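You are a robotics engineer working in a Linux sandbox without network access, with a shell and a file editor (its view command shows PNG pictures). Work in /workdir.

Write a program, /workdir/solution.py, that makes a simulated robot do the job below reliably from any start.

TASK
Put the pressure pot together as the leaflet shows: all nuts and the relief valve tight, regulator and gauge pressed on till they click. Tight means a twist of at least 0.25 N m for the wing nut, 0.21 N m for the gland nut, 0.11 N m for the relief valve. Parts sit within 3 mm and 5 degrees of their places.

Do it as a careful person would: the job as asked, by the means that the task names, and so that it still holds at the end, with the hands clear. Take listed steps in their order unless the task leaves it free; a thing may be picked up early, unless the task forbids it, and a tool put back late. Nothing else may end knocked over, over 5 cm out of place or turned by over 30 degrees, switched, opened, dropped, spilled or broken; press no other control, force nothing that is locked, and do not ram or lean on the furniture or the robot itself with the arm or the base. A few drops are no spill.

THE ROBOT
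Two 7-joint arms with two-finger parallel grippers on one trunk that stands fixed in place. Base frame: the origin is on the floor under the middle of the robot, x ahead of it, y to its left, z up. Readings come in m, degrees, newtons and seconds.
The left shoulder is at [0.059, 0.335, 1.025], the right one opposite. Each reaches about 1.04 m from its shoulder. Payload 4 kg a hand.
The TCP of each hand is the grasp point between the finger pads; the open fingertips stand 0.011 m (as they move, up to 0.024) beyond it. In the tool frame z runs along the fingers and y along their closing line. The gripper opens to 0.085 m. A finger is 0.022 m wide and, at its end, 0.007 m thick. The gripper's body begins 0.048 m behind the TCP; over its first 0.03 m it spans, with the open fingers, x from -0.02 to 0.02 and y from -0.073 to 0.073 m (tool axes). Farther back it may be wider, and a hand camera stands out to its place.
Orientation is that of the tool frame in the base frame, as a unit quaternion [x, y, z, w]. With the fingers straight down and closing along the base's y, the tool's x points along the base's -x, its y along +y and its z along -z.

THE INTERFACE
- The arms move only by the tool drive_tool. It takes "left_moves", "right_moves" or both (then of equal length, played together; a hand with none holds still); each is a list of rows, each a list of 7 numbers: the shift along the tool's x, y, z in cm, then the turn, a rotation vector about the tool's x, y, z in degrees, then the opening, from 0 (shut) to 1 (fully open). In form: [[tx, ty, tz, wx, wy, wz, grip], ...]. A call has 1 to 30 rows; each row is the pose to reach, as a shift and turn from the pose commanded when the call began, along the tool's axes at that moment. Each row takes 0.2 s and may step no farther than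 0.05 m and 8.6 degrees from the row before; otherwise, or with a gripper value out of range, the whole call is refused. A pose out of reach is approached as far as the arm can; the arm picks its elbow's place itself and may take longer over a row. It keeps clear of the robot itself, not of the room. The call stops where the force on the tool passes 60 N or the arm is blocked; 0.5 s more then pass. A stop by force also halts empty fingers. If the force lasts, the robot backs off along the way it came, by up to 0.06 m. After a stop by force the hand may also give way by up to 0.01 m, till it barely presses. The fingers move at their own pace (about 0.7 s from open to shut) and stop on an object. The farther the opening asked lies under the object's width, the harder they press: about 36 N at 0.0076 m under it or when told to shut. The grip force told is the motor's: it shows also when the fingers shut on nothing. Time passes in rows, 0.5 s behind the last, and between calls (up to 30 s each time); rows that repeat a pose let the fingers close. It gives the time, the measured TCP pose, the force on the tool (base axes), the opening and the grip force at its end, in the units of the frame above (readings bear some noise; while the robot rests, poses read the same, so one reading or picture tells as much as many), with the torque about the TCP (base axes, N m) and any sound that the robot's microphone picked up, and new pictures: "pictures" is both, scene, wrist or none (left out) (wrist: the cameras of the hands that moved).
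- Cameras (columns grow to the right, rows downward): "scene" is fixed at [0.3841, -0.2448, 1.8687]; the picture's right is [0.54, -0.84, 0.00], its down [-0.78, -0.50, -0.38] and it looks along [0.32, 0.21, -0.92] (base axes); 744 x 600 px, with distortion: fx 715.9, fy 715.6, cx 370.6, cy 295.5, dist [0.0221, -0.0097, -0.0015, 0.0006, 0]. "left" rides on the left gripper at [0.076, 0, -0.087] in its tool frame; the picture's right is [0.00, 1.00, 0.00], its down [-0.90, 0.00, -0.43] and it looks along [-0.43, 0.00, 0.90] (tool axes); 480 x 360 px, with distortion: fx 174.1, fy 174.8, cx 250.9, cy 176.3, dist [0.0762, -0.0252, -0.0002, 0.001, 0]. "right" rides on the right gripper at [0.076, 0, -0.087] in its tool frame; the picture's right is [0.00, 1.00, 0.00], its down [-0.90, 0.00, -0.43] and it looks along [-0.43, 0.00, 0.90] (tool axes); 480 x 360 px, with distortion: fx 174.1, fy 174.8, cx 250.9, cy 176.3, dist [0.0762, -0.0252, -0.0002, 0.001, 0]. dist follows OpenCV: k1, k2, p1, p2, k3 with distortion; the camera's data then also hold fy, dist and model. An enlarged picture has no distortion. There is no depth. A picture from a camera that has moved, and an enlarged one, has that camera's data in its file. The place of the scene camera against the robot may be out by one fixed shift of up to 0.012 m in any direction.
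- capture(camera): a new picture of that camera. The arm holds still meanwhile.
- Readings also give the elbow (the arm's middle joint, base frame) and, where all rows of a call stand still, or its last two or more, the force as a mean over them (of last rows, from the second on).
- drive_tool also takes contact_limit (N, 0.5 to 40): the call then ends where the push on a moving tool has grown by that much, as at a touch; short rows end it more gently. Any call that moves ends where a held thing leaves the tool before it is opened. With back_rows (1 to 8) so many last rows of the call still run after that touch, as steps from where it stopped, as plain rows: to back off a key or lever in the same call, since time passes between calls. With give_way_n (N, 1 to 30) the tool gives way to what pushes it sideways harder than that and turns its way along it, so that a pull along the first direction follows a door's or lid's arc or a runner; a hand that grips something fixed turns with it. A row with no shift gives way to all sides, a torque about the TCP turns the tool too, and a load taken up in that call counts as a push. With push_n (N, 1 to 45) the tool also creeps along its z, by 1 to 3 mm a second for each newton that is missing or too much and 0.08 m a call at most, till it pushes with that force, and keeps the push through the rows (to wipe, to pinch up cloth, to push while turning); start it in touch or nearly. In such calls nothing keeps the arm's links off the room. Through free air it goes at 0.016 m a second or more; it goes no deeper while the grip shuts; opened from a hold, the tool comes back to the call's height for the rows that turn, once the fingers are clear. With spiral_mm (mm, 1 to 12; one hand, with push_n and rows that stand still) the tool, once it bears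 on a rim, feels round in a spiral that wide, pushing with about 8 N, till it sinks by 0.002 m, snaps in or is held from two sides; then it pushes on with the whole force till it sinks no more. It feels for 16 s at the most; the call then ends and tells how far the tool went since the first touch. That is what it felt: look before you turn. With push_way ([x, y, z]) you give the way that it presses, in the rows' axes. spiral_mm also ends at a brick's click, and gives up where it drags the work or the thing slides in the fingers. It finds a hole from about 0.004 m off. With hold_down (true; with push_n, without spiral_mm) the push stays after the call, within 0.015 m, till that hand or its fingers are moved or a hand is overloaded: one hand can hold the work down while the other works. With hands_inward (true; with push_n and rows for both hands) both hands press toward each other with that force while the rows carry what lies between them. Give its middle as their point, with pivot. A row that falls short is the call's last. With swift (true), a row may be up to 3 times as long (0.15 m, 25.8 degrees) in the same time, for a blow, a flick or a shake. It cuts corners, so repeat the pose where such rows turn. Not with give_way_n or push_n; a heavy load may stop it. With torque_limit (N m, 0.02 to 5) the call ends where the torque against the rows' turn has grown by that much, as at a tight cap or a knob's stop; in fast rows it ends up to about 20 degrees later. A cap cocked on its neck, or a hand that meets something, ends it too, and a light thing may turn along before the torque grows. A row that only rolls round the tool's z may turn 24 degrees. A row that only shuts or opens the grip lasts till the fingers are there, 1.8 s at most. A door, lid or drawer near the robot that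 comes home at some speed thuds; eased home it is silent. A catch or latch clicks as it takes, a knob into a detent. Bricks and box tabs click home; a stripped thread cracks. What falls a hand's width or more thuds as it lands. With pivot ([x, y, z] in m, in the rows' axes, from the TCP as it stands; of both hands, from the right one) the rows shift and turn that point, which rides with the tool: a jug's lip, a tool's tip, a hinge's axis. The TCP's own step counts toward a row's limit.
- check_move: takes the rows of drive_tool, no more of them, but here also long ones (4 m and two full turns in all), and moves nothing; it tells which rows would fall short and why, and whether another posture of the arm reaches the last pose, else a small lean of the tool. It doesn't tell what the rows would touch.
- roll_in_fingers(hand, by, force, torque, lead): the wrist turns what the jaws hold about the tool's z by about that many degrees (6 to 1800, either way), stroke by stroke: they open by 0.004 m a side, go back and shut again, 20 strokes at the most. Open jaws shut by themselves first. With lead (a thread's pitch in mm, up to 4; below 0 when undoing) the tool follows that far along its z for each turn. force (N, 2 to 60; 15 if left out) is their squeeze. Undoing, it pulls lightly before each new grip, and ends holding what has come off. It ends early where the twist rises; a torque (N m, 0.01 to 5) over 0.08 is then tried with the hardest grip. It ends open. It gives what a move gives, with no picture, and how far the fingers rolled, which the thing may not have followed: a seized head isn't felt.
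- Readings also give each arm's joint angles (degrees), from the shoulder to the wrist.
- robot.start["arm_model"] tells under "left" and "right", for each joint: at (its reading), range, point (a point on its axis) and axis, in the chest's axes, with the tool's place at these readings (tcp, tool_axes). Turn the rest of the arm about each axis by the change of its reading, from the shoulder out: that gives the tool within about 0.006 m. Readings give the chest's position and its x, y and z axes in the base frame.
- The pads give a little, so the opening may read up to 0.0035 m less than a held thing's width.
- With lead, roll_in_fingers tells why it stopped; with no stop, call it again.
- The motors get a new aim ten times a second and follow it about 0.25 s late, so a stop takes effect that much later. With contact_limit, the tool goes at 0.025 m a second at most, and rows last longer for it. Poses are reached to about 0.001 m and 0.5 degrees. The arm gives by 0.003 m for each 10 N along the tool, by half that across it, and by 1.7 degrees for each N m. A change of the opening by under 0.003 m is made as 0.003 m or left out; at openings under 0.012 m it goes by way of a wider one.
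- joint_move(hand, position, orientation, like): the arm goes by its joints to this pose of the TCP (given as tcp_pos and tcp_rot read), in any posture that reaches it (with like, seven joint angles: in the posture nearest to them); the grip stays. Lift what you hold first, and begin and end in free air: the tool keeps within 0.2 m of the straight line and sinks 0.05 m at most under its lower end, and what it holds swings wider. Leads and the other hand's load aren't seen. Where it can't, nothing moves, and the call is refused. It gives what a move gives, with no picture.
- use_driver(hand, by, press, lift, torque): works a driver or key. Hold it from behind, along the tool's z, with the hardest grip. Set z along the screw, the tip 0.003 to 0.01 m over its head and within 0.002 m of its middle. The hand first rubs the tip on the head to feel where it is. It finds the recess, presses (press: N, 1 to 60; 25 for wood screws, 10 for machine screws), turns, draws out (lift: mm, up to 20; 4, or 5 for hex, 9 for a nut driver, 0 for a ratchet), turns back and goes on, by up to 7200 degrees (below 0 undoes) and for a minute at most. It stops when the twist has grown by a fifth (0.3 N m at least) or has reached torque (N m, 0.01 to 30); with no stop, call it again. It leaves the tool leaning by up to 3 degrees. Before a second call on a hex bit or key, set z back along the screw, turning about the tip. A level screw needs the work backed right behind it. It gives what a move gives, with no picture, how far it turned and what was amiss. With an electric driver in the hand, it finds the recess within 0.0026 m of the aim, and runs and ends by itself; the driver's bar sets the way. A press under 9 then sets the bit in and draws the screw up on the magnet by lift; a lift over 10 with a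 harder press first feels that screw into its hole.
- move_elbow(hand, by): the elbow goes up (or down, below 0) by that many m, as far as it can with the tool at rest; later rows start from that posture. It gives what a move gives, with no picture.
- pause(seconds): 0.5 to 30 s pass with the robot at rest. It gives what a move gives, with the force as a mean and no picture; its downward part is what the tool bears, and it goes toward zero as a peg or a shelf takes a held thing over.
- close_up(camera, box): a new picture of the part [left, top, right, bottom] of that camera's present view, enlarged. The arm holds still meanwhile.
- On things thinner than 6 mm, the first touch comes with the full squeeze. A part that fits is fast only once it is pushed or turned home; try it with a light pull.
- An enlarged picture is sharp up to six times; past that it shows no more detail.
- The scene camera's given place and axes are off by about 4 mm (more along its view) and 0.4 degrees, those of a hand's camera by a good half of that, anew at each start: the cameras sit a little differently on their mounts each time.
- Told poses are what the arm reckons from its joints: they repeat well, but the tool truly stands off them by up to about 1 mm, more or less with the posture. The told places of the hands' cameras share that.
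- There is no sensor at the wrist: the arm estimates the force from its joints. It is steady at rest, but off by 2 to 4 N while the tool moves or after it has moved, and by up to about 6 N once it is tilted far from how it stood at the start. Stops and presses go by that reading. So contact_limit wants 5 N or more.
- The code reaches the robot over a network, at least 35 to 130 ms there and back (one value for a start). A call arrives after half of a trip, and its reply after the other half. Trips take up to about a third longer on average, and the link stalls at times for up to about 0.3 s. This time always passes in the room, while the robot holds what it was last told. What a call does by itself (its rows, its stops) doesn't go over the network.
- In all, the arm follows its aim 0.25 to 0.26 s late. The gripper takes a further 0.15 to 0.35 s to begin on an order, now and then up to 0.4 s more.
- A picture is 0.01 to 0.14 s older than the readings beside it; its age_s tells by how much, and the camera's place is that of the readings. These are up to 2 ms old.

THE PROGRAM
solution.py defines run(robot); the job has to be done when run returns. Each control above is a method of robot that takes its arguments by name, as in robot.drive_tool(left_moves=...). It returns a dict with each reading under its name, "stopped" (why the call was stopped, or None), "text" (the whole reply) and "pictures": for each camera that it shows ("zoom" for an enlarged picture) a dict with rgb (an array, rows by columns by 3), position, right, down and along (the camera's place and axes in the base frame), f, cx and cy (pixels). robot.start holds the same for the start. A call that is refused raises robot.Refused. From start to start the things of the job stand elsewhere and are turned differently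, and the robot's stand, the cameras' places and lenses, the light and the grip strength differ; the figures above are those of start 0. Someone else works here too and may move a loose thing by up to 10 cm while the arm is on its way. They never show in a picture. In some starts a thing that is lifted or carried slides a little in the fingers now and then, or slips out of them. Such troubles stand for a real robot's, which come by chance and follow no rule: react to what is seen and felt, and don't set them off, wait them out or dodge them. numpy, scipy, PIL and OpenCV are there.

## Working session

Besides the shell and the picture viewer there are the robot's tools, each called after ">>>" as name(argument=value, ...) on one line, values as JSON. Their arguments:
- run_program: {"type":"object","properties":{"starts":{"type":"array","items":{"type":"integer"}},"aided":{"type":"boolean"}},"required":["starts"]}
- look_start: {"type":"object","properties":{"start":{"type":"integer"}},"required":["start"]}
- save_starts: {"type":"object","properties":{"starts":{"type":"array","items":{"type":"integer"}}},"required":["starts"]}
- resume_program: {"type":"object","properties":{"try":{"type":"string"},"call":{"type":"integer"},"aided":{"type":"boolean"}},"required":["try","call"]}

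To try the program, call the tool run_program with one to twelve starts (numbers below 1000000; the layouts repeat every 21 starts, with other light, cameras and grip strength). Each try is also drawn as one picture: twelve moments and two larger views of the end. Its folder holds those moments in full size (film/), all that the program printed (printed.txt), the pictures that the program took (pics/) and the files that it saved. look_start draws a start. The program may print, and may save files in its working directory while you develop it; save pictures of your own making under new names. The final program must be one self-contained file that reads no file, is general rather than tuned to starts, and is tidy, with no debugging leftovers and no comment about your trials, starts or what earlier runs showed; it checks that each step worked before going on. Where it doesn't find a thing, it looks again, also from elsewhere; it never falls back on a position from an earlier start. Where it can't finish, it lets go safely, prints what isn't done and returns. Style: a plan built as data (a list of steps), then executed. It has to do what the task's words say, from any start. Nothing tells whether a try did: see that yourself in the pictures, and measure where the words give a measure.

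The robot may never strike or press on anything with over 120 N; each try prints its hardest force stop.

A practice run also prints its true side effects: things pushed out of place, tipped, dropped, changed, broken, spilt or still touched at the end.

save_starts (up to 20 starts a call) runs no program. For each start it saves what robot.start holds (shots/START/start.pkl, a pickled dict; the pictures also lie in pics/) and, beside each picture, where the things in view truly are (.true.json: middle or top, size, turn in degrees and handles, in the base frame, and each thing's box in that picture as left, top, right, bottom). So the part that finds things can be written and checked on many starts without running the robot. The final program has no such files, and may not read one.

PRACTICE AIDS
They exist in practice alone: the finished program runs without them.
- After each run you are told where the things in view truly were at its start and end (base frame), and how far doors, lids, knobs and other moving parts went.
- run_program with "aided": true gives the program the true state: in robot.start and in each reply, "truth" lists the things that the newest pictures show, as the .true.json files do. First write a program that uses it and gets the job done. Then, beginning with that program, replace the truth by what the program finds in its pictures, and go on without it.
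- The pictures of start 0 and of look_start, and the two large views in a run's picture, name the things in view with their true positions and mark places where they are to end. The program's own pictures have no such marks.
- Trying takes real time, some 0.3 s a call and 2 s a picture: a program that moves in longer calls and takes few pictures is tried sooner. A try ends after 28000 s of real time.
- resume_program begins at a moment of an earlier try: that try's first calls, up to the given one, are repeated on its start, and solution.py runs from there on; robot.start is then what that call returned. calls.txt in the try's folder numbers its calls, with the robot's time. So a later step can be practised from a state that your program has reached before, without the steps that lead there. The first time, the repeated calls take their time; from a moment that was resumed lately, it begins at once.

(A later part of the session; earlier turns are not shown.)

```bash
cd /workdir && ls dev src && wc -l src/* && awk 'length>120 {print FILENAME": "FNR": "length}' src/* && cat dev/build.sh && cat dev/b1.py && cat dev/slip2.py && ls runs | tail -15
```

```text
dev:
b0.sh
b1.py
base.py
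base0.py
build.sh
cases.pkl
dbg.py
drop.py
ed.py
fits.py
full.py
hard.pkl
lg.sh
lib.py
mk.sh
pinch.py
resc.py
sheet.py
slip.py
slip2.py
solution_045.py
src_036
src_038
src_043
src_044b
src_045
surv.py
sv.py
t_a.py
t_cal.py
t_load.py
tw.py
v0.py
x1.py

src:
10_head.py
20_shapes.py
30_vision.py
40_hand.py
50_plan.py
60_bench.py
70_crew.py
75_job.py
80_run.py
    95 src/10_head.py
   173 src/20_shapes.py
   280 src/30_vision.py
   270 src/40_hand.py
    72 src/50_plan.py
   383 src/60_bench.py
   351 src/70_crew.py
   502 src/75_job.py
    13 src/80_run.py
  2139 total
src/70_crew.py: 164: 122
#!/bin/bash
# usage: dev/build.sh [extra files...]  -> solution.py = src + extras
cd /workdir; cat src/*.py "$@" > solution.py; python3 -m py_compile solution.py
"""dev build: src + dbg + x1 + extras; optional state from RUN:KEY"""
import sys,glob,base64,py_compile
parts=[open(f).read() for f in sorted(glob.glob('/workdir/src/*.py'))+['/workdir/dev/dbg.py','/workdir/dev/x1.py']]
for a in sys.argv[1:]:
    if ':' in a:
        run,key=a.split(':'); f=glob.glob('/workdir/runs/%03d_*%s/state_%s.pkl'%(int(run.split('_')[0]),'start'+run.split('_')[1] if '_' in run else '',key))[0]
        parts.append('STATE=%r\n'%open(f,'rb').read())
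    else: parts.append(open(a).read())
open('/workdir/solution.py','w').write('\n'.join(parts)); py_compile.compile('/workdir/solution.py',doraise=True)

# fault injection: let go of each part once over its place (while lowering, or just before)
RNG=[None]; DROPPED=set(); INPUT=[False]
def drop(hand,why):
    load,o=hand.load,hand.opening; log('DROP',load.part.kind,why,ps(hand.pose@load.pose))
    hand.load=None; hand.set_fingers(load.gap+0.010); hand.go(hand.aim.shifted(UP*0.04)); hand.load=load; hand.set_fingers(o); hand.check_hold(); log('DROP still held')
_line_up=Job.line_up
def line_up(self,hand,step,seat):
    goal=_line_up(self,hand,step,seat); load=hand.load; rng=RNG[0]
    if id(load.part) in DROPPED: return goal
    DROPPED.add(id(load.part)); u=rng.random()
    if u<(P_ASIDE if step.kind in('liner','gasket','washer') else 0): drop(hand,'aside')
    elif u<P_DROP:
        rise=(step.mouth-step.at[2])*MM; h=rng.uniform(step.short*MM+0.002,rise+0.012)
        hand.go(goal.shifted(UP*(rise+0.012))@load.pose.inverse(),pace=0.02); hand.touch(goal.shifted(UP*h)@load.pose.inverse()); drop(hand,'at %.1f over seat, mouth %.1f'%(h/MM,rise/MM))
    return goal
Job.line_up=line_up
_lip=Job.look_in_place
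def look_in_place(self,work,hand,seat):
    _lip(self,work,hand,seat); log('GATE',work.part.kind,'on' if work.part.seat else 'off'); tlog(work.part.kind,'pot')
Job.look_in_place=look_in_place
def run(robot):
    robot=Spy(robot); job=Job(robot); JOB.append(job); first=0
    RNG[0]=np.random.default_rng(int(abs(robot.start['left_tcp_pos'][0])*1e6)+globals().get('SEED',0))
    try:
        if 'STATE' in globals(): first=load_state(job)['next']
        else: job.prepare(); save_state(job,0,next=0)
        for i,step in list(enumerate(PLAN))[first:globals().get('LAST',99)]:
            n=robot.n; job.do(step); log('RESULT',i,step.kind,'ok',robot.n-n); save_state(job,i+1,next=i+1)
        log('ALL DONE')
    except Exception:
        log('FAILED',traceback.format_exc()); builtins.print('FAILED')
    job.clear_hands()
046_start198
046_start199
046_start200
046_start201
046_start202
046_start203
047_start192
048_start204
048_start205
048_start206
048_start207
048_start208
048_start209
048_start210
048_start211
```

```bash
cd /workdir && cat src/70_crew*
```

```text
# ---------------------------------------------------------------- moving about and looking

CLEAR = 0.42             # the quality from which a sighting is believed
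ALOFT = BENCH + 0.34     # a height at which an arm can swing freely
PARKED = {side: Pose((0.43, np.copysign(0.5, at[1]), 1.02), tool_axes(180)) for side, at in SHOULDERS.items()}


class Lost(Trouble):
    """A thing has to be looked for anew."""

    def __init__(self, part, why=None):
        super().__init__(why or f"the {part.kind} isn't where it was")
        part.missing = True


class Gone(Trouble):
    """A thing isn't to be seen anywhere on the bench."""


@dataclass
class Candidate:
    """Where a picture from that eye seems to show a part."""
    score: float
    kind: str
    pose: Pose
    eye: np.ndarray

    @property
    def middle(self):
        return self.pose(SHAPES[self.kind].middle)


def make_out(views, part):
    """How a part stands, leans or lies about where it was seen, from several pictures."""
    spot = np.array([*part.pose(part.shape.middle)[:2], outline(part.shape, part.pose)[:, 2].min()])

    def refine(shape, poses):
        guess = likeliest(views, shape, poses, 3)
        return fit(views, shape, guess, (0.005,) * 3 + (0.2, 0.2, 0.1), reach=(6 if part.big else 3) * MM)

    def best(shape, tilts):
        sightings = []
        for view, tilt in product(views, tilts):
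            pose = find_yaw(view, shape, scan(view, shape, part.fallen(spot, [tilt]), part.leeway)[0][1])
            sight = unit(view.eye - pose(shape.middle))
            sightings.append(refine(shape, [pose.shifted(sight * along * MM) for along in range(-20, 21, 2)]))
        pose = likeliest(views, shape, [seen.pose for seen in sightings])
        if shape.bar:
            ways = pose, pose.swung(turn(pose.R[:, 0], 180), pose(shape.middle))
            return refine(shape, [way.shifted(way.R[:, 2] * along * MM) for way in ways for along in range(-70, 71, 2)])
        return next(seen for seen in sightings if seen.pose is pose)

    sightings = [best(part.shape, [0]), best(FALLEN[part.kind], part.tilts)]
    if part.big:
        sightings.append(refine(part.shape, [part.pose]))
    seen = max(sightings, key=lambda seen: seen.quality)
    if seen.pose.tilt < (2 if part.big else UPRIGHT):
        seen.pose = find_yaw(views[0], part.shape, Pose.upright(seen.pose.p, seen.pose.yaw))
    return seen


class Crew:
    """The two hands over the bench."""

    def __init__(self, robot):
        self.hands = {side: Hand(robot, side) for side in SHOULDERS}
        self.bench = Bench()
        self.pot = self.bench.pot
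        self.doubts = []                             # the candidates that a closer look didn't bear out

    def travel(self, hand, goal, pace=0.04, z=None, opening=None):
        """Up (to the height `z`, or well over all things), across, opening the fingers if asked, and down to `goal`."""
        for _ in range(2):
            if hand.wound:
                hand.go(hand.aim.at_height(max(hand.aim.p[2], ALOFT)))
                hand.unwind(PARKED[hand.side].at_height(ALOFT))
            over = z or self.bench.safe_height(hand.aim, goal, hand.load)
            if hand.aim.p[2] < over - 3 * MM:
                hand.go(hand.aim.at_height(over), pace)
            hand.opening = opening or hand.opening
            if goal.p[2] < over - 3 * MM:
                hand.go(goal.at_height(over), pace)
            hand.go(goal, pace)
            if not hand.wound:
                return

    def carry(self, hand, goal):
        """Takes a load low over the bench, and lifts it to `goal` only beside the pot."""
        via = self.bench.way_in(hand, goal)
        if via:
            self.travel(hand, via, pace=0.03, z=via.p[2])
        self.travel(hand, goal, pace=0.03)

    def park(self, hand):
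        rest = PARKED[hand.side]
        if flat(hand.aim.p - rest.p) > 0.02:
            self.travel(hand, rest.at_height(max(rest.p[2], self.bench.safe_height(hand.aim, rest, hand.load))))

    def take_turn(self, hand):
        """Brings the other hand out of the way."""
        for other in self.hands.values():
            if other is not hand:
                self.park(other)

    def free_hand(self, point):
        return min(self.hands.values(), key=lambda hand: (hand.load is not None, flat(point - SHOULDERS[hand.side])))

    def look(self, hand, points, *subjects):
        """An enlarged picture of these things."""
        return hand.look(points, self.bench.cover(*subjects))

    @staticmethod
    def locate(view, part, radius, swing):
        """A standing part within `radius` and `swing` degrees of how it stood."""
        score, pose = scan(view, part.shape, [part.pose], radius)[0]
        guess = find_yaw(view, part.shape, pose, swing)
        seen = fit([view], part.shape, guess, (0.02, 0.02, 0.004, 0, 0, 0.1), reach=(6 if part.big else 3) * MM)
        return seen if score > 0.3 else Sighting(seen.pose, 0.0)

    def sight(self, hand, part, radius, swing=180):
        """Measures anew where a part stands. Gives the picture."""
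        view = self.look(hand, outline(part.shape, part.pose, radius), part)
        seen = self.locate(view, part, radius, swing)
        if seen.quality < CLEAR:
            raise Lost(part)
        if part is self.pot:
            seen = fit([view], part.shape, seen.pose.at_height(BENCH), (0.02, 0.02, 0, 0, 0, 0.1))
        part.pose = seen.pose
        return view

    def hover(self, hand, point, height, lean=0.0):
        """Puts the hand over a point, its camera on the far side."""
        R = tool_axes(bearing(hand.side, point) + 180, -lean)
        self.travel(hand, Pose(point + UP * height - R[:, 0] * 0.02, R), opening=FULL)

    # ------------------------------------------------------------ searching

    def candidates(self, hand, parts, middle, radius):
        """Where parts like these may be within a square. Those that have got lost may lean or lie."""
        kinds = {part.kind: part for part in parts}.values()
        reach = radius + max(part.shape.radius for part in kinds)
        view = self.look(hand, np.vstack([middle + CORNERS * reach + UP * z for z in (0, 0.06)]), *parts)
        found = []
        for part in kinds:
            level = middle + UP * (max(part.levels[0], BENCH + 0.008 * (not part.big)) - BENCH)
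            spots, spread = (middle + UP * 0.004 if part.home else level) + CORNERS * radius / 2, radius / 2 + 2 * MM
            trials = [(part.shape, [Pose(spot)]) for spot in spots]
            trials += [(FALLEN[part.kind], part.fallen(spot, part.tilts)) for spot in spots if part.home]
            hits = [(*hit, shape) for shape, poses in trials for hit in scan(view, shape, poses, spread, count=3)]
            for score, pose, shape in sorted(hits, key=lambda hit: -hit[0])[:12 if part.home else 8]:
                if score > 0.35:
                    shape = shape if part.big or shape.period < 360 else shape.plain
                    sway = 0.1 * (pose.tilt > 1)
                    seen = fit([view], shape, find_yaw(view, shape, pose), (0.005, 0.005, 0.004, sway, sway, 0.1))
                    found.append(Candidate(score * seen.quality, part.kind, seen.pose, view.eye))
        return found

    def lodgings(self, hand, part):
        """How the liner may lean in the pot's mouth, with its wall and its bottom on the rim."""
        if part.kind != "liner":
            return []
        view = self.look(hand, self.bench.deck + UP * 0.03 + BALL * 0.11, part)
        poses = [Pose.upright(self.bench.deck, yaw) @ Pose(np.array([9, 0, 13 + 0.46 * tilt]) * MM, turn((0, 1, 0), tilt))
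                 @ Pose(-part.shape.middle) for tilt in range(12, 55, 3) for yaw in range(0, 360, 5)]
        guess = likeliest([view], part.shape, poses, 2 * MM / view.pixel(self.bench.deck))
        seen = fit([view], part.shape, guess, (0.003,) * 3 + (0.05, 0.05, 0), reach=4 * MM)
        return [Candidate(seen.quality, part.kind, seen.pose, view.eye)]

    def explained(self, candidate):
        """Whether a known thing lies on the line of sight to it."""
        eye, pose = candidate.eye, candidate.pose
        top = candidate.middle + UP * SHAPES[candidate.kind].height / 2 * pose.R[2, 2]
        beyond = eye + (top - eye) * (eye[2] - pose.p[2] - 4 * MM) / (eye[2] - top[2])
        return behind(self.bench.solids(sure=True), beyond[None], eye, 3 * MM)[0]

    def taken(self, kind, middle):
        """Whether a known part of that kind has its middle there."""
        return any(flat(self.bench.place_of(other)(other.shape.middle) - middle) < 0.008
                   for other in self.bench.parts
                   if other.kind == kind and self.bench.place_of(other) and not other.missing)

    def assign(self, found):
        """Gives the missing parts the best places that no other thing explains; lost ones after a closer look.
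        Washers and wing nuts come last, since the top of a taller part may look like one."""
        for candidate in sorted(found,
                                key=lambda candidate: (candidate.kind in ("washer", "wing nut"), -candidate.score)):
            part = next((part for part in self.missing if part.kind == candidate.kind and not part.home), None)
            if part and candidate.score > 0.3 and not self.explained(candidate):
                pose, sight = candidate.pose, candidate.pose(UP * part.shape.height) - candidate.eye
                level = part.levels[np.argmin(np.abs(part.levels - pose.p[2]))]
                part.pose, part.missing = pose.shifted(sight * (level - pose.p[2]) / sight[2]), False

        def trust(candidate):
            doubts = sum(candidate.kind == other.kind and flat(candidate.middle - other.middle) < 0.012
                         for other in self.doubts)
            return candidate.score * 0.5 ** (doubts + self.explained(candidate)) \
                * (not self.taken(candidate.kind, candidate.middle))
        for part in [part for part in self.missing if part.home]:
            for _ in range(3):
                best = max((candidate for candidate in found if candidate.kind == part.kind), key=trust, default=None)
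                if not best or trust(best) < 0.17 or self.examine(part, best.pose):
                    break
                self.doubts.append(best)

    def examine(self, part, guess):
        """Looks from three sides where a lost part seems to be. True if it is there, and then has its pose."""
        middle, views = guess(part.shape.middle), []
        hand = self.free_hand(middle)
        self.take_turn(hand)
        part.pose = guess
        for lean in range(0, 60, 10):
            R = tool_axes(bearing(hand.side, middle) + 180, -lean)
            tool = Pose(middle - R[:, 2] * (0.05 + part.shape.extent), R)
            tool = tool.at_height(max(tool.p[2], self.bench.safe_height(tool, tool)))
            if reach_left(hand.side, tool) > 0:
                break
        vantages = self.bench.vantages(hand.side, part, tool, overhead=False)
        for vantage in vantages[:1] + vantages[3:5]:
            self.travel(hand, vantage, opening=FULL)
            views.append(self.look(hand, outline(part.shape, guess, part.leeway), part))
        seen = make_out(views, part)
        if seen.quality > CLEAR and not self.taken(part.kind, seen.pose(part.shape.middle)):
            part.pose, part.missing = seen.pose, False
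        return not part.missing

    def raise_camera(self, hand, eye):
        """Puts a hand's camera there, looking straight down."""
        R = tool_axes(180, -25.5)
        self.travel(hand, Pose(eye - R @ CAMERA.p, R), pace=0.045, opening=FULL)

    def survey(self, parts, ahead, aside):
        """Looks over the whole bench from one pair of places."""
        found = []
        big, small = [part for part in parts if part.big], [part for part in parts if not part.big]
        for hand in self.hands.values():
            if hand.load or hand.aim.p[1] * np.sign(SHOULDERS[hand.side][1]) < 0.15:
                self.park(hand)
        for hand in self.hands.values():
            if hand.load is None:
                way = np.sign(SHOULDERS[hand.side][1])
                self.raise_camera(hand, np.array([ahead, way * aside, BENCH + 0.43]))
                if big:
                    found += self.candidates(hand, big, np.array([0.75, way * 0.24, BENCH]), 0.29)
                for x, y in product((0.615, 0.865), (0.14, 0.42)) if small else ():
                    found += self.candidates(hand, small, np.array([x, way * y, BENCH]), 0.14)
        return found

    @property
    def missing(self):
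        return [part for part in [self.pot] + self.bench.parts if part.missing]

    def search(self):
        """Finds the missing parts: first near their last place, then all over the bench from several sides."""
        for part in self.missing:
            if part.pose:
                last = part.pose.at_height(BENCH).p
                hand = self.free_hand(last)
                self.take_turn(hand)
                self.raise_camera(hand, np.array([np.clip(last[0] - 0.1, 0.5, 0.7), last[1], BENCH + 0.38]))
                self.assign(self.candidates(hand, [part], last, 0.125))
            if part.missing and part.home and not self.pot.missing:
                hand = self.free_hand(self.bench.deck)
                self.take_turn(hand)
                self.raise_camera(hand, self.bench.deck + (-0.04, 0, 0.3))
                on_top = self.candidates(hand, [part], self.bench.deck, 0.095) + self.lodgings(hand, part)
                self.assign([candidate for candidate in on_top if flat(candidate.middle - self.bench.deck) < 0.1])
        found = []
        for ahead, aside in ((0.55, 0.24), (0.66, 0.36), (0.5, 0.16)):
            if self.missing:
                for part in self.bench.parts:        # till all have been found once, one may be taken for another
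                    part.missing = part.missing or not part.home
                found += self.survey(self.missing, ahead, aside)
                self.assign(found)
        if self.missing:
            raise Gone("can't find the " + ", ".join(part.kind for part in self.missing))

    def measure_pot(self, hand):
        self.take_turn(hand)
        self.hover(hand, self.pot.pose.p, 0.24,
                   lean=10 + 120 * max(flat(self.pot.pose.p - SHOULDERS[hand.side]) - 0.62, 0))
        self.sight(hand, self.pot, 0.025)

    def check_pot(self, hand, swing=0):
        """Measures the pot anew: it may have been nudged, and turned by up to `swing` degrees."""
        shape, play = self.pot.shape, (0.003, 0.003, 0.0002, 0, 0)
        view = self.look(hand, outline(shape, self.pot.pose, 0.005), self.pot)
        rim = fit([view], shape.plain, self.pot.pose, (*play, 0), reach=5 * MM)
        seen = fit([view], shape, find_yaw(view, shape, rim.pose, swing), (*play, 0.02), reach=2.5 * MM)
        if seen.quality < CLEAR:
            raise Lost(self.pot)
        self.pot.pose = seen.pose

    def calibrate(self, hand):
        """Finds how the hand's camera really sits, from views of the pot all round."""
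        self.take_turn(hand)
        shape, views = self.pot.shape, []
        for roll, height in ((180, 0.08), (275, 0.032), (180, 0.032), (85, 0.032)):
            tool = Pose(self.pot.pose.p + UP * (shape.height + height),
                        tool_axes(bearing(hand.side, self.pot.pose.p) + roll))
            if views:
                hand.move(tool)
            else:
                self.travel(hand, tool, opening=FULL)
            views.append(self.look(hand, outline(shape, self.pot.pose, 0.01), self.pot))
        guess = self.locate(views[0], self.pot, 0.015, 20).pose.at_height(BENCH)
        seen = fit(views, shape, guess, (0.02, 0.02, 0, 0, 0, 0.1), reach=8 * MM,
                   mount_play=(0.003,) * 3 + (0.005,) * 3)
        if seen.quality < 0.55:
            raise Lost(self.pot)
        hand.mount, self.pot.pose = views[0].mount, seen.pose

    def check_load(self, hand):
        """Measures how the part lies in the fingers."""
        load, part, shape = hand.load, hand.load.part, hand.load.part.shape
        around = outline(shape, hand.pose @ load.pose, 0.012)
        view = hand.look(np.vstack([around, around - UP * 0.012]), self.bench.cover(), past_load=False)
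        hand.check_hold()
        tool = hand.pose
        was = tool @ load.pose
        spun = find_yaw(view, shape, was, 20 if load.quality else 0)
        axes = np.column_stack([np.cross(tool.R[:, 1], was.R[:, 2]), tool.R[:, 1], was.R[:, 2]])

        def change(seen):
            return np.linalg.norm(seen.pose.p - was.p), degrees_between(seen.pose.R[:, 2], was.R[:, 2])

        def best(guesses, play, **options):
            return max((fit([view], shape, guess, play, axes, **options) for guess in guesses),
                       key=lambda seen: seen.quality - np.dot((3, 0.003), change(seen)))

        asides = (0,) if load.quality else (0, 1.2, -1.2)
        seen = best([spun.shifted(tool.R[:, 1] * y * MM) for y in asides], (0.001, 0.002, 0.0001, 0.003, 0.003, 0.02))
        steady = seen.quality > max(0.7 * load.quality, CLEAR)
        if steady and not load.quality:
            load.pose, load.quality = tool.inverse() @ seen.pose, seen.quality
        elif steady and change(seen)[0] < 0.6 * MM:
            twisted = wrap((was.inverse() @ seen.pose).yaw)
            load.pose = load.pose.spun(twisted if abs(twisted) > 1.2 else 0)
        else:
            sags = (0, 5, -5, 10, -10) if GRIPS[part.kind].wall else (0,)
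            swung = [spun.swung(turn(axes[:, 1], swing) @ turn(axes[:, 0], sag), tool.p)
                     for swing in (0, 5, -5, 12, -12) for sag in sags]
            sunk = [likeliest([view], shape, [pose.shifted(-UP * slide * MM) for slide in range(3, 27, 2)], 3)
                    for pose in swung]
            seen = best([seen.pose] + swung + sunk,
                        (0.003, 0.002, 0.004, 0.1 if len(sags) > 1 else 0.02, 0.1, 0.05), reach=4 * MM)
            if seen.quality < CLEAR:
                raise Trouble(f"the {part.kind} can't be made out in the fingers")
            load.pose, load.quality = tool.inverse() @ seen.pose, seen.quality
            if np.any(np.greater(change(seen), (1.2 * MM, 3))) and shape.height < 0.1 and not part.big:
                raise Trouble(f"the {part.kind} slid in the fingers")
```

```bash
cd /workdir && cat src/75_job* src/80_run*
```

```text
# ---------------------------------------------------------------- doing it

@dataclass
class Work:
    """How far a step has come."""
    step: Step
    part: Part
    failed: list = field(default_factory=list)       # the tool's axes in the grasps tried
    cramped: bool = False                            # it can't be taken where it stands the way it is to be fitted
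    hand: Hand = None                                # that put the part on
    grasp: Pose = None                               # where its tool last held it, in the pot's frame
    stroke: float = 0                                # degrees that the wrist may still turn it on
    fast: bool = False                               # felt to be tight, or heard to click


class Job(Crew):
    def prepare(self):
        """Finds everything, brings the pot into reach and calibrates the cameras on it."""
        self.search()
        self.bench.note_homes()
        self.persist(self.draw_pot)
        self.calibrate_all()

    def calibrate_all(self):
        for hand in sorted(self.hands.values(), key=lambda hand: flat(hand.aim.p - self.pot.pose.p)):
            self.persist(lambda: self.calibrate(hand))

    def persist(self, action):
        """Does an action, putting things right and trying again if it goes wrong."""
        troubles = []
        while len(troubles) < 12 and sum(isinstance(trouble, Gone) for trouble in troubles) < 2:
            try:
                if troubles:
                    self.recover()
                return action()
            except Trouble as trouble:
                print(f"trouble: {trouble}")
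                troubles.append(trouble)
        raise troubles[-1]

    @staticmethod
    def note_slip(hand):
        """Notes where the hand has lost its load."""
        part = hand.load.part
        part.pose, part.missing = Pose.upright((hand.pose @ hand.load.pose).at_height(BENCH).p), True
        hand.load = None

    def recover(self):
        """Frees the hands and finds what is missing."""
        for hand in self.hands.values():
            if hand.lost_load:
                self.note_slip(hand)
            elif hand.load and not self.pot.missing:
                self.put_back(hand)
                self.measure_pot(hand)
        pot_moved = self.pot.missing
        self.search()
        if pot_moved:
            self.draw_pot()

    def put_back(self, hand):
        """Sets the load down where it can be taken anew."""
        load, part = hand.load, hand.load.part
        goal = self.bench.best_rest(hand.side, load, hand.aim @ load.pose)
        rise = 0.045 if part.kind == "tube" and goal.tilt < UPRIGHT else 0.025
        self.travel(hand, goal.shifted(UP * (rise + 0.02)) @ load.pose.inverse())
        part.pose = self.lower(hand, goal, rise, 0, 4 * MM, slack=0.028)
        hand.load = None
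        hand.set_fingers(load.gap + 0.012)
        hand.go(hand.aim.shifted(hand.aim.R[:, 2] * -0.03))

    def clear_hands(self):
        """Sets down what the hands still hold, and takes them away from the work."""
        for hand in sorted(self.hands.values(), key=lambda hand: hand.aim.p[2]):
            with suppress(Trouble):
                if hand.load and not hand.lost_load:
                    self.put_back(hand)
            with suppress(Trouble):
                if hand.load and not hand.lost_load:
                    hand.touch(hand.aim.at_height(BENCH + 0.025))
                    hand.set_fingers(hand.gap + 0.012)
                hand.load = None
                self.park(hand)

    def draw_pot(self, wanted=None):
        """Slides the pot to where the hands can work on it."""
        hand = self.free_hand(self.pot.pose.p + (0, -0.03, 0))
        self.measure_pot(hand)
        spot = self.bench.best_spot(wanted)
        for _ in range(3):
            enough = min(self.bench.spot_margin(spot, wanted) - 2.5 * MM, 0.012)
            if self.bench.spot_margin(self.pot.pose.p, wanted) > enough:
                return
            (self.slide_open_pot if self.pot.kind == "pot" else self.slide_closed_pot)(hand, spot - self.pot.pose.p)
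            self.pot.pose = self.pot.pose.shifted(spot - self.pot.pose.p)
            self.measure_pot(hand)

    def slide_open_pot(self, hand, by):
        """Tows it with two fingers behind its near wall."""
        way, tools = unit(by), []
        for lean, turned in product((0, 10, 20, 30), (0, 180)):
            R = turn(np.cross(unit((self.pot.pose.p - SHOULDERS[hand.side]) * [1, 1, 0]), UP), lean) \
                @ tool_axes(heading(by) + turned)
            tools.append(Pose(self.pot.pose.p + UP * 0.086 + way * 0.028 - R[:, 2] * 0.02, R))
        tool = max(tools, key=lambda tool: min(reach_left(hand.side, tool.shifted(UP * 0.07)), 0.004,
                                               spin_left(hand.side, tool) * MM))
        hand.opening = 0.04
        self.travel(hand, tool.shifted(UP * 0.05))
        self.sight_again(hand)
        hand.touch(tool, force=10)
        if hand.pose.p[2] > tool.p[2] + 8 * MM:
            raise Lost(self.pot)
        hand.shift(by + way * 0.021, pace=0.008)
        hand.shift(way * -0.015)

    def sight_again(self, hand):
        """Makes sure that the pot hasn't been moved."""
        before = self.pot.pose
        self.sight(hand, self.pot, 0.012, 20)
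        if flat(self.pot.pose.p - before.p) > 0.008:
            raise Lost(self.pot)

    def slide_closed_pot(self, hand, by):
        """Takes it by the boss of its lid."""
        pot, grip = self.pot.pose, GRIPS["lid"]
        tools = [pot.shifted(UP * LID_SEAT * MM) @ grasp_on(grip, yaw, 0) for yaw in range(0, 360, 10)]
        tool = max(tools, key=lambda tool: min(self.bench.room_for(tool, 0.038, None), spin_left(hand.side, tool) * MM))
        hand.opening = 0.038
        self.travel(hand, tool.shifted(UP * 0.06))
        self.sight_again(hand)
        if not hand.move(tool, contact_limit=10):
            raise Lost(self.pot)
        hand.set_fingers(0)
        hand.shift(by, pace=0.005)
        hand.set_fingers(0.038)

    # ------------------------------------------------------------ taking and bringing

    def choose(self, work, planner):
        """The hand that is to take a part, opened for it, and its grasp. Slides the pot aside if that is in the way."""
        part, grip = work.part, work.part.grip
        room, side, grasp = planner(work.step, part, work.failed)
        beside_pot = flat(part.waist - self.pot.pose.p) < 0.15
        if (room < -1.5 * MM or room < 1.5 * MM and beside_pot) and not self.bench.on_pot(part):
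            self.draw_pot(part)
            room, side, grasp = planner(work.step, part, work.failed)
        work.cramped = room < (-1.5 if planner == self.bench.best_grasp else -5) * MM
        if work.cramped:
            raise Lost(part, f"there is no room to take the {part.kind}")
        hand = self.hands[side]
        self.take_turn(hand)
        hand.opening = (grip.width + 2 * grip.room) * MM
        return hand, grasp

    def approach(self, work):
        """Brings a hand over a standing part and looks at it. Gives the hand, its grasp on the part and the picture."""
        part = work.part
        for _ in range(4):
            (hand, grasp), before = self.choose(work, self.bench.best_grasp), part.pose
            tool = part.pose @ grasp
            high = tool.at_height(self.bench.safe_height(tool, tool))
            vantage = self.bench.vantages(hand.side, part, high, overhead=work.step.way == "press_on")[0]
            self.travel(hand, vantage)
            view = self.sight(hand, part, 0.015)
            if flat(part.pose.p - before.p) < 0.008 and abs(wrap(part.pose.yaw - before.yaw, part.shape.period)) < 10:
                part.pose = Pose(part.pose.p, before.R).spun(wrap(part.pose.yaw - before.yaw, part.shape.period))
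                if vantage is not high:
                    self.travel(hand, high)
                return hand, grasp, view
        raise Lost(part)

    @staticmethod
    def close_on(hand, part, grasp, slack):
        """Feels down to a grasp, or to within `slack` over it, and takes the part in the fingers."""
        grip, tool = part.grip, part.pose @ grasp
        hand.touch(tool)
        if hand.pose.p[2] > tool.p[2] + slack:
            raise Lost(part, f"the fingers met something beside the {part.kind}")
        hand.set_fingers(max(grip.width - grip.squeeze, 0) * MM)
        if not max(grip.width - 3.5, 1) * MM < hand.gap < (grip.width + 3) * MM:
            hand.set_fingers((grip.width + 2 * grip.room) * MM)
            raise Lost(part, f"the fingers didn't close on the {part.kind}")
        inside = hand.pose.inverse() @ part.pose
        inside.p[1] = grasp.inverse().p[1]
        hand.load, part.pose = Load(part, inside, hand.gap), None

    def pick_fallen(self, work):
        hand, grasp = self.choose(work, self.bench.best_rescue)
        tool = work.part.pose @ grasp
        work.failed.append(tool.R)
        self.travel(hand, tool.shifted(tool.R[:, 2] * -0.035))
        hand.go(tool.shifted(tool.R[:, 2] * -0.02))
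        self.close_on(hand, work.part, grasp, 6 * MM)
        hand.go(hand.aim.shifted(UP * 0.015), pace=0.01)
        return hand

    def pick(self, work):
        """Takes a part the way it is to be fitted. Lying or cramped, any but the tube is first stood in the open."""
        part, grip = work.part, GRIPS[work.part.kind]
        if part.pose.tilt > UPRIGHT or work.cramped:
            hand = self.pick_fallen(work)
            if part.kind == "tube" and self.bench.best_seat(work.step, hand.side, hand.load)[0] > 0:
                return hand
            self.put_back(hand)
            work.failed.clear()
            if part.pose.tilt > UPRIGHT:
                raise Lost(part, f"the {part.kind} doesn't stand yet")
        hand, grasp, view = self.approach(work)
        shows, views = self.bench.viewer(part), [view]
        work.failed.append(hand.aim.R)
        hand.move((part.pose @ grasp).shifted(UP * max(0.02, part.shape.height - grip.tips * MM + 0.008)))
        if shows(hand.pose) > 0.7:
            views.append(self.sight(hand, part, 0.005, 0))
        self.settle(part, views)
        if flat(part.pose.p - part.home.p) < 0.012:
            part.home = part.pose.at_height(part.home.p[2])
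        self.close_on(hand, part, grasp, 2.7 * MM)
        if shows(hand.pose) > 0.7:
            self.check_load(hand)
        hand.go(hand.aim.shifted(UP * 0.015), pace=0.01)
        return hand

    def settle(self, part, views):
        """Fixes a standing part's height from all pictures, and its place from the nearest one."""
        pose = fit(views, part.shape, part.pose, (0.02, 0.02, 0.004, 0, 0, 0.1)).pose
        level = min([*part.levels, self.bench.deck[2]], key=lambda level: abs(level - pose.p[2]))
        if abs(level - pose.p[2]) < 3 * MM:
            pose = pose.at_height(level)
        part.pose = fit(views[-1:], part.shape, pose, (0.02, 0.02, 0.0002, 0, 0, 0.1)).pose

    def line_up(self, hand, step, seat):
        """Carries the load to just over its seat on the pot. Gives that seat in the base frame."""
        load = hand.load
        self.take_turn(hand)
        over = (self.pot.pose @ seat).shifted(UP * ((step.mouth - step.at[2]) * MM + 0.025))
        tool = over @ load.pose.inverse()
        aside = unit(tool.R[:, 0] * [1, 1, 0]) * -(0.06 if step.kind == "lid" else 0.025)
        high = tool.shifted(aside).at_height(max(tool.p[2], self.bench.safe_height(hand.aim, tool, load)))
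        self.carry(hand, high)
        self.check_load(hand)
        if high.p[2] > tool.p[2] + 0.015:
            hand.go(over.shifted(aside) @ load.pose.inverse(), pace=0.03)
            self.check_load(hand)
        self.check_pot(hand)
        if load.part.big:
            return self.pot.pose @ seat
        view = self.look(hand, self.pot.pose(np.array([*step.at[:2], min(step.mouth - 8, 130)]) * MM) + BALL * 0.03,
                         self.pot)
        mouth = self.pot.shape.near(step.at, 14)
        return fit([view], mouth, self.pot.pose, (0.001, 0.001, 0.0002, 0, 0, 0), reach=1.2 * MM).pose @ seat

    def lower(self, hand, goal, rise, short, beyond, slack):
        """Lowers the load from `rise` over its goal to `short` over it, or by `beyond` more if it doesn't
        touch. Where it is held up by over `slack`, it tries a little aside. Gives the goal that worked."""
        load = hand.load
        along, across = unit(hand.aim.R[:, 0] * [1, 1, 0]), hand.aim.R[:, 1]
        for tries, (a, b) in enumerate([(0, 0), (0, 0), (1, 0), (-1, 0), (0, 1), (0, -1), (2, 0), (-2, 0)]):
            aim = goal.shifted((a * along + b * across) * 0.9 * MM)
            if tries:
                hand.shift(UP * 0.008, pace=0.01)
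                self.check_load(hand)
            for height in (0.012, 0.002):
                hand.go(aim.shifted(UP * (rise + height)) @ load.pose.inverse(), pace=0.02)
            hand.touch(aim.shifted(UP * (short - beyond)) @ load.pose.inverse())
            hand.check_hold()
            if (hand.pose @ load.pose).p[2] - goal.p[2] < short + slack:
                return aim
        raise Trouble(f"the {load.part.kind} doesn't go on")

    def put_on(self, work, beyond=3 * MM):
        """Brings the part onto its place, and still holds it there."""
        step = work.step
        hand = next((hand for hand in self.hands.values() if hand.load), None) or self.pick(work)
        seat = self.bench.best_seat(step, hand.side, hand.load)[1]
        rise, short = (step.mouth - step.at[2]) * MM, step.short * MM
        try:
            goal = self.lower(hand, self.line_up(hand, step, seat), rise, short, beyond,
                              np.clip((rise - short) / 2, 1.7 * MM, 4 * MM))
        except Trouble:
            if hand.lost_load:
                self.look_in_place(work, hand, seat)
            raise
        work.part.seat, work.hand, work.fast, hand.load = self.pot.pose.inverse() @ goal, hand, False, None

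    def look_in_place(self, work, hand, seat):
        """Looks whether a part that has slipped out over its seat has fallen onto it. Then it counts as put on."""
        part, goal = work.part, self.pot.pose @ seat
        grasp = seat.shifted(UP * work.step.short * MM) @ hand.load.pose.inverse()
        self.note_slip(hand)
        if flat(part.pose.p - goal.p) < 0.03 + part.shape.radius:
            self.raise_camera(hand, goal.at_height(BENCH + 0.38).p - (0.04, 0, 0))
            seen = self.sight_seated(hand, part, goal, 45)
            if seen.quality > CLEAR and flat(seen.pose.p - goal.p) < 4 * MM:
                part.seat, part.missing, work.hand, work.grasp, work.fast = seat, False, hand, grasp, False

    def let_go(self, work):
        step = work.step
        work.grasp = self.pot.pose.inverse() @ work.hand.aim
        work.hand.set_fingers((step.thread.swing if step.thread else GRIPS[step.kind].width + 7) * MM)

    def grip_again(self, work):
        hand, tool = work.hand, self.pot.pose @ work.grasp
        hand.opening = (work.step.thread.swing if work.step.thread else GRIPS[work.step.kind].width + 7) * MM
        self.travel(hand, tool.shifted(UP * 0.03))
        hand.touch(tool)
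        hand.set_fingers(0)

    def sight_seated(self, hand, part, goal, swing):
        """The part where it should sit, turned by up to `swing` degrees and perhaps not quite down."""
        shape = part.shape
        view = self.look(hand, outline(shape, goal, 0.015), part)
        goal = find_yaw(view, shape, goal, swing)
        play = 0.001 if part.big else 0.0002
        return max((fit([view], shape, goal.shifted(UP * rise * MM), (play, play, 0.003, 0.02, 0.02, 0.1))
                    for rise in (0, 2.5, 5, 8)), key=lambda seen: seen.quality)

    def inspect(self, work):
        """Makes sure, from several sides if need be, that a part is on its place. Gives its height over its seat."""
        hand, step, part = work.hand, work.step, work.part
        tool, loose = self.pot.pose @ work.grasp, step.way == "press_on" and not work.fast
        top = self.bench.place_of(part).p[2] + part.shape.height + (0.09 if part.big else 0.035)
        tool = tool.at_height(max(top, self.bench.safe_height(tool, tool)))
        self.take_turn(hand)
        for vantage in [tool] * (not loose) + self.bench.vantages(hand.side, part, tool, overhead=True)[:3:2]:
            self.travel(hand, vantage)
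            if step.kind != "lid":
                self.check_pot(hand, 10)
                part.seat = Pose(np.array(step.at) * MM, part.seat.R)
            goal = self.bench.place_of(part)
            seen = self.sight_seated(hand, part, goal, 180 if step.thread else 45 * loose)
            if seen.quality > CLEAR and flat(seen.pose.p - goal.p) < 2.2 * MM and seen.pose.tilt < 4:
                part.seat = self.pot.pose.inverse() @ Pose.upright(goal.p, seen.pose.yaw)
                return seen.pose.p[2] - goal.p[2]
        part.pose, part.seat = seen.pose, None
        raise Lost(part)

    # ------------------------------------------------------------ the ways to fit a part

    def run_round(self, work):
        """Runs the shut fingertips round inside a ring, so that it drops over the lip everywhere."""
        hand, ring = work.hand, self.bench.place_of(work.part)
        middle = Pose(ring.p + UP * (0.0036 + tip_length(0)), tool_axes(swing_and_twist(hand.aim.R)[1]))
        poses = []
        for angle in range(0, 460, 11):
            corner = np.abs(toward(angle) @ middle.R) @ FINGERTIPS
            touching = np.sqrt(0.0664 ** 2 - FINGERTIPS @ FINGERTIPS + corner ** 2) - corner
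            poses.append(middle.shifted(toward(angle) * (touching - 0.012 * max(1 - angle / 90, 0) ** 2)))
        hand.go(hand.aim.shifted(UP * 0.03))
        hand.opening = 0
        self.travel(hand, poses[0], z=hand.aim.p[2])
        if hand.drive(poses[1:22], held=True):
            hand.drive(poses[22:] + [middle.shifted((poses[-1].p - middle.p) * 0.8)], held=True)

    def lay_on(self, work, beyond, finish=None):
        part = work.part
        if part.seat:
            self.inspect(work)
        else:
            self.put_on(work, beyond)
            self.let_go(work)
        if finish:
            finish(work)
        height = self.inspect(work)
        if height > 4 * MM:
            part.pose, part.seat = self.bench.place_of(part).shifted(UP * height), None
            raise Trouble(f"the {part.kind} doesn't lie flat")

    def drop_in(self, work):
        self.lay_on(work, 0)

    def lay_round(self, work):
        self.lay_on(work, 0, self.run_round)

    def set_down(self, work):
        self.lay_on(work, 3 * MM)

    def pot_follows(self, hand, axis, degrees):
        """Whether the pot has followed a part's turn by so many degrees about that axis."""
        before, shape = self.pot.pose, self.pot.shape
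        view = self.look(hand, outline(shape, before, 0.03), self.pot)
        give = (hand.pose.p - hand.aim.p) * [1, 1, 0]
        guess = likeliest([view], shape, [before.swung(turn(UP, -angle), axis).shifted(share * give)
                                        for angle in np.arange(0, min(degrees, 40) + 5, 0.7) for share in (0, 1)])
        seen = fit([view], shape, guess, (0.002, 0.002, 0.0002, 0, 0, 0.02), reach=3 * MM)
        unturned = fit([view], shape, before, (0.002, 0.002, 0.0002, 0, 0, 0), reach=3 * MM)
        if seen.quality < max(CLEAR, unturned.quality + 0.04) or wrap(before.yaw - seen.pose.yaw) < 2.5:
            return False
        self.pot.pose = seen.pose
        return True

    def tighten(self, work, free, most):
        """Turns a part down in strokes, lets go and inspects it. After `free` turns it goes on in short steps till
        the pot turns along or the wings force the fingers apart, or, slipping on a round part, for `most` turns."""
        hand, thread, gap = work.hand, work.step.thread, work.hand.gap
        axis, yaw = self.bench.place_of(work.part).p, self.pot.pose.yaw
        free, most, gone, wary, followed = 360 * free, 360 * most, 0.0, 0.0, False
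        try:
            while gone < most and not (work.fast or followed):
                if work.stroke < 3:
                    hand.set_fingers(thread.swing * MM)
                    hand.twist(axis, -thread.stroke)
                    hand.set_fingers(0)
                    work.stroke += thread.stroke
                    if hand.gap < (GRIPS[work.step.kind].width - 3.5) * MM:
                        raise Trouble(f"the fingers didn't close on the {work.step.kind}")
                running, gap = wary <= gone < free - 1, min(gap, hand.gap)
                asked = min(work.stroke, free - gone if running else thread.step)
                angle = hand.twist(axis, asked, thread.pitch * MM, **({"torque_limit": SAFE_TWIST} if running else {}))
                gone, work.stroke = gone + max(angle, 5), work.stroke - angle
                wary = wary if angle == asked else gone + 60
                if gone < wary or not running:
                    work.fast, followed = thread.winged and hand.gap > gap + 1 * MM, self.pot_follows(hand, axis, angle)
            work.fast = work.fast or not (thread.winged or followed)
        finally:
            self.let_go(work)
        height = self.inspect(work)
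        work.fast = work.fast or wrap(yaw - self.pot.pose.yaw) > 2
        return height

    def is_on(self, work):
        """Whether a part has been put on. One that was lost from sight may have been found there again, and held."""
        step, part = work.step, work.part
        if work.hand and part.pose and not part.seat:
            seat = Pose.upright(np.array(step.at) * MM, part.pose.yaw - self.pot.pose.yaw)
            off = self.pot.pose.inverse()(part.pose.p) - seat.p
            if flat(off) < 2.5 * MM and (work.fast or off[2] < (step.short - 2.5) * MM):
                part.seat = seat
        return part.seat is not None

    def screw_on(self, work):
        thread = work.step.thread
        if self.is_on(work):
            height = self.inspect(work)
        else:
            work.stroke = thread.stroke
            self.put_on(work)
            height = self.tighten(work, thread.free, thread.most)
        for _ in range(2):
            if work.fast and height < SEATED:
                break
            lag = wrap(work.part.seat.yaw + 90 - work.grasp.yaw, 180) * thread.winged
            work.grasp = work.grasp.swung(turn(UP, lag), work.part.seat.p)
            work.stroke, work.fast = work.stroke + lag, False
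            self.grip_again(work)
            free, most = np.maximum([height - SEATED, height], 0) / (thread.pitch * MM) + (0, 2)
            height = self.tighten(work, free, most)
        if not (work.fast and height < SEATED):
            raise Trouble(f"the {work.step.kind} doesn't come tight")

    @staticmethod
    def push(hand, give):
        """Pushes straight down, harder and harder, till a click or till the tool has sunk by `give`."""
        start = hand.aim
        for depth in np.arange(0.008, 0.045, 0.006):
            going = hand.drive([start.shifted(-UP * depth)], held=True, contact_limit=40)
            clicked, sunk = hand.heard_click, start.p[2] - hand.pose.p[2]
            if clicked or not going or sunk > give:
                break
        hand.drive([start.shifted(-UP * sunk)], held=True)
        return clicked

    def push_on_top(self, work):
        hand, shape = work.hand, work.part.shape
        hand.opening = 2 * shape.solids[np.argmax(shape.solids[:, 4]), 2] - 0.008
        top = self.bench.place_of(work.part).p + UP * (shape.height + tip_length(hand.opening))
        tool = Pose(top, tool_axes(swing_and_twist(hand.aim.R)[1]))
        self.travel(hand, tool.shifted(UP * 0.015))
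        hand.touch(tool.shifted(-UP * 0.002))
        work.fast = self.push(hand, 0.006) or work.fast

    def press_on(self, work):
        """Sets the part on its pin, turns it to face right, since the click locks it, and presses it home."""
        part = work.part
        if not self.is_on(work):
            self.put_on(work)
            self.let_go(work)
        pushed = False
        for _ in range(6):
            height, askew = self.inspect(work), part.seat.yaw
            if work.fast and height < SEATED:
                return
            if pushed and abs(askew) < 3:
                self.push_on_top(work)
                continue
            self.grip_again(work)
            if abs(askew) > 1.5:
                work.hand.twist(self.bench.place_of(part).p, askew)
                part.seat = part.seat.spun(-askew)
            if abs(askew) < 5:
                work.fast, pushed = self.push(work.hand, 0.006), True
            self.let_go(work)
        raise Trouble(f"the {work.step.kind} doesn't click")

    def do(self, step):
        loose = [part for part in self.bench.parts if part.kind == step.kind and not part.seat]
        work = Work(step, min(loose, key=lambda part: flat(part.pose.p - self.pot.pose.p)))
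        self.persist(lambda: getattr(self, step.way)(work))
        if step.kind == "lid":
            self.pot.kind = "closed pot"
            self.calibrate_all()


def run(robot):
    job, undone = Job(robot), list(PLAN)
    try:
        job.prepare()
        while undone:
            job.do(undone[0])
            undone.pop(0)
    except Trouble as trouble:
        print(f"giving up: {trouble}")
    job.clear_hands()
    print("not done: " + ", ".join(step.kind for step in undone) if undone else "the pressure pot is put together")
```

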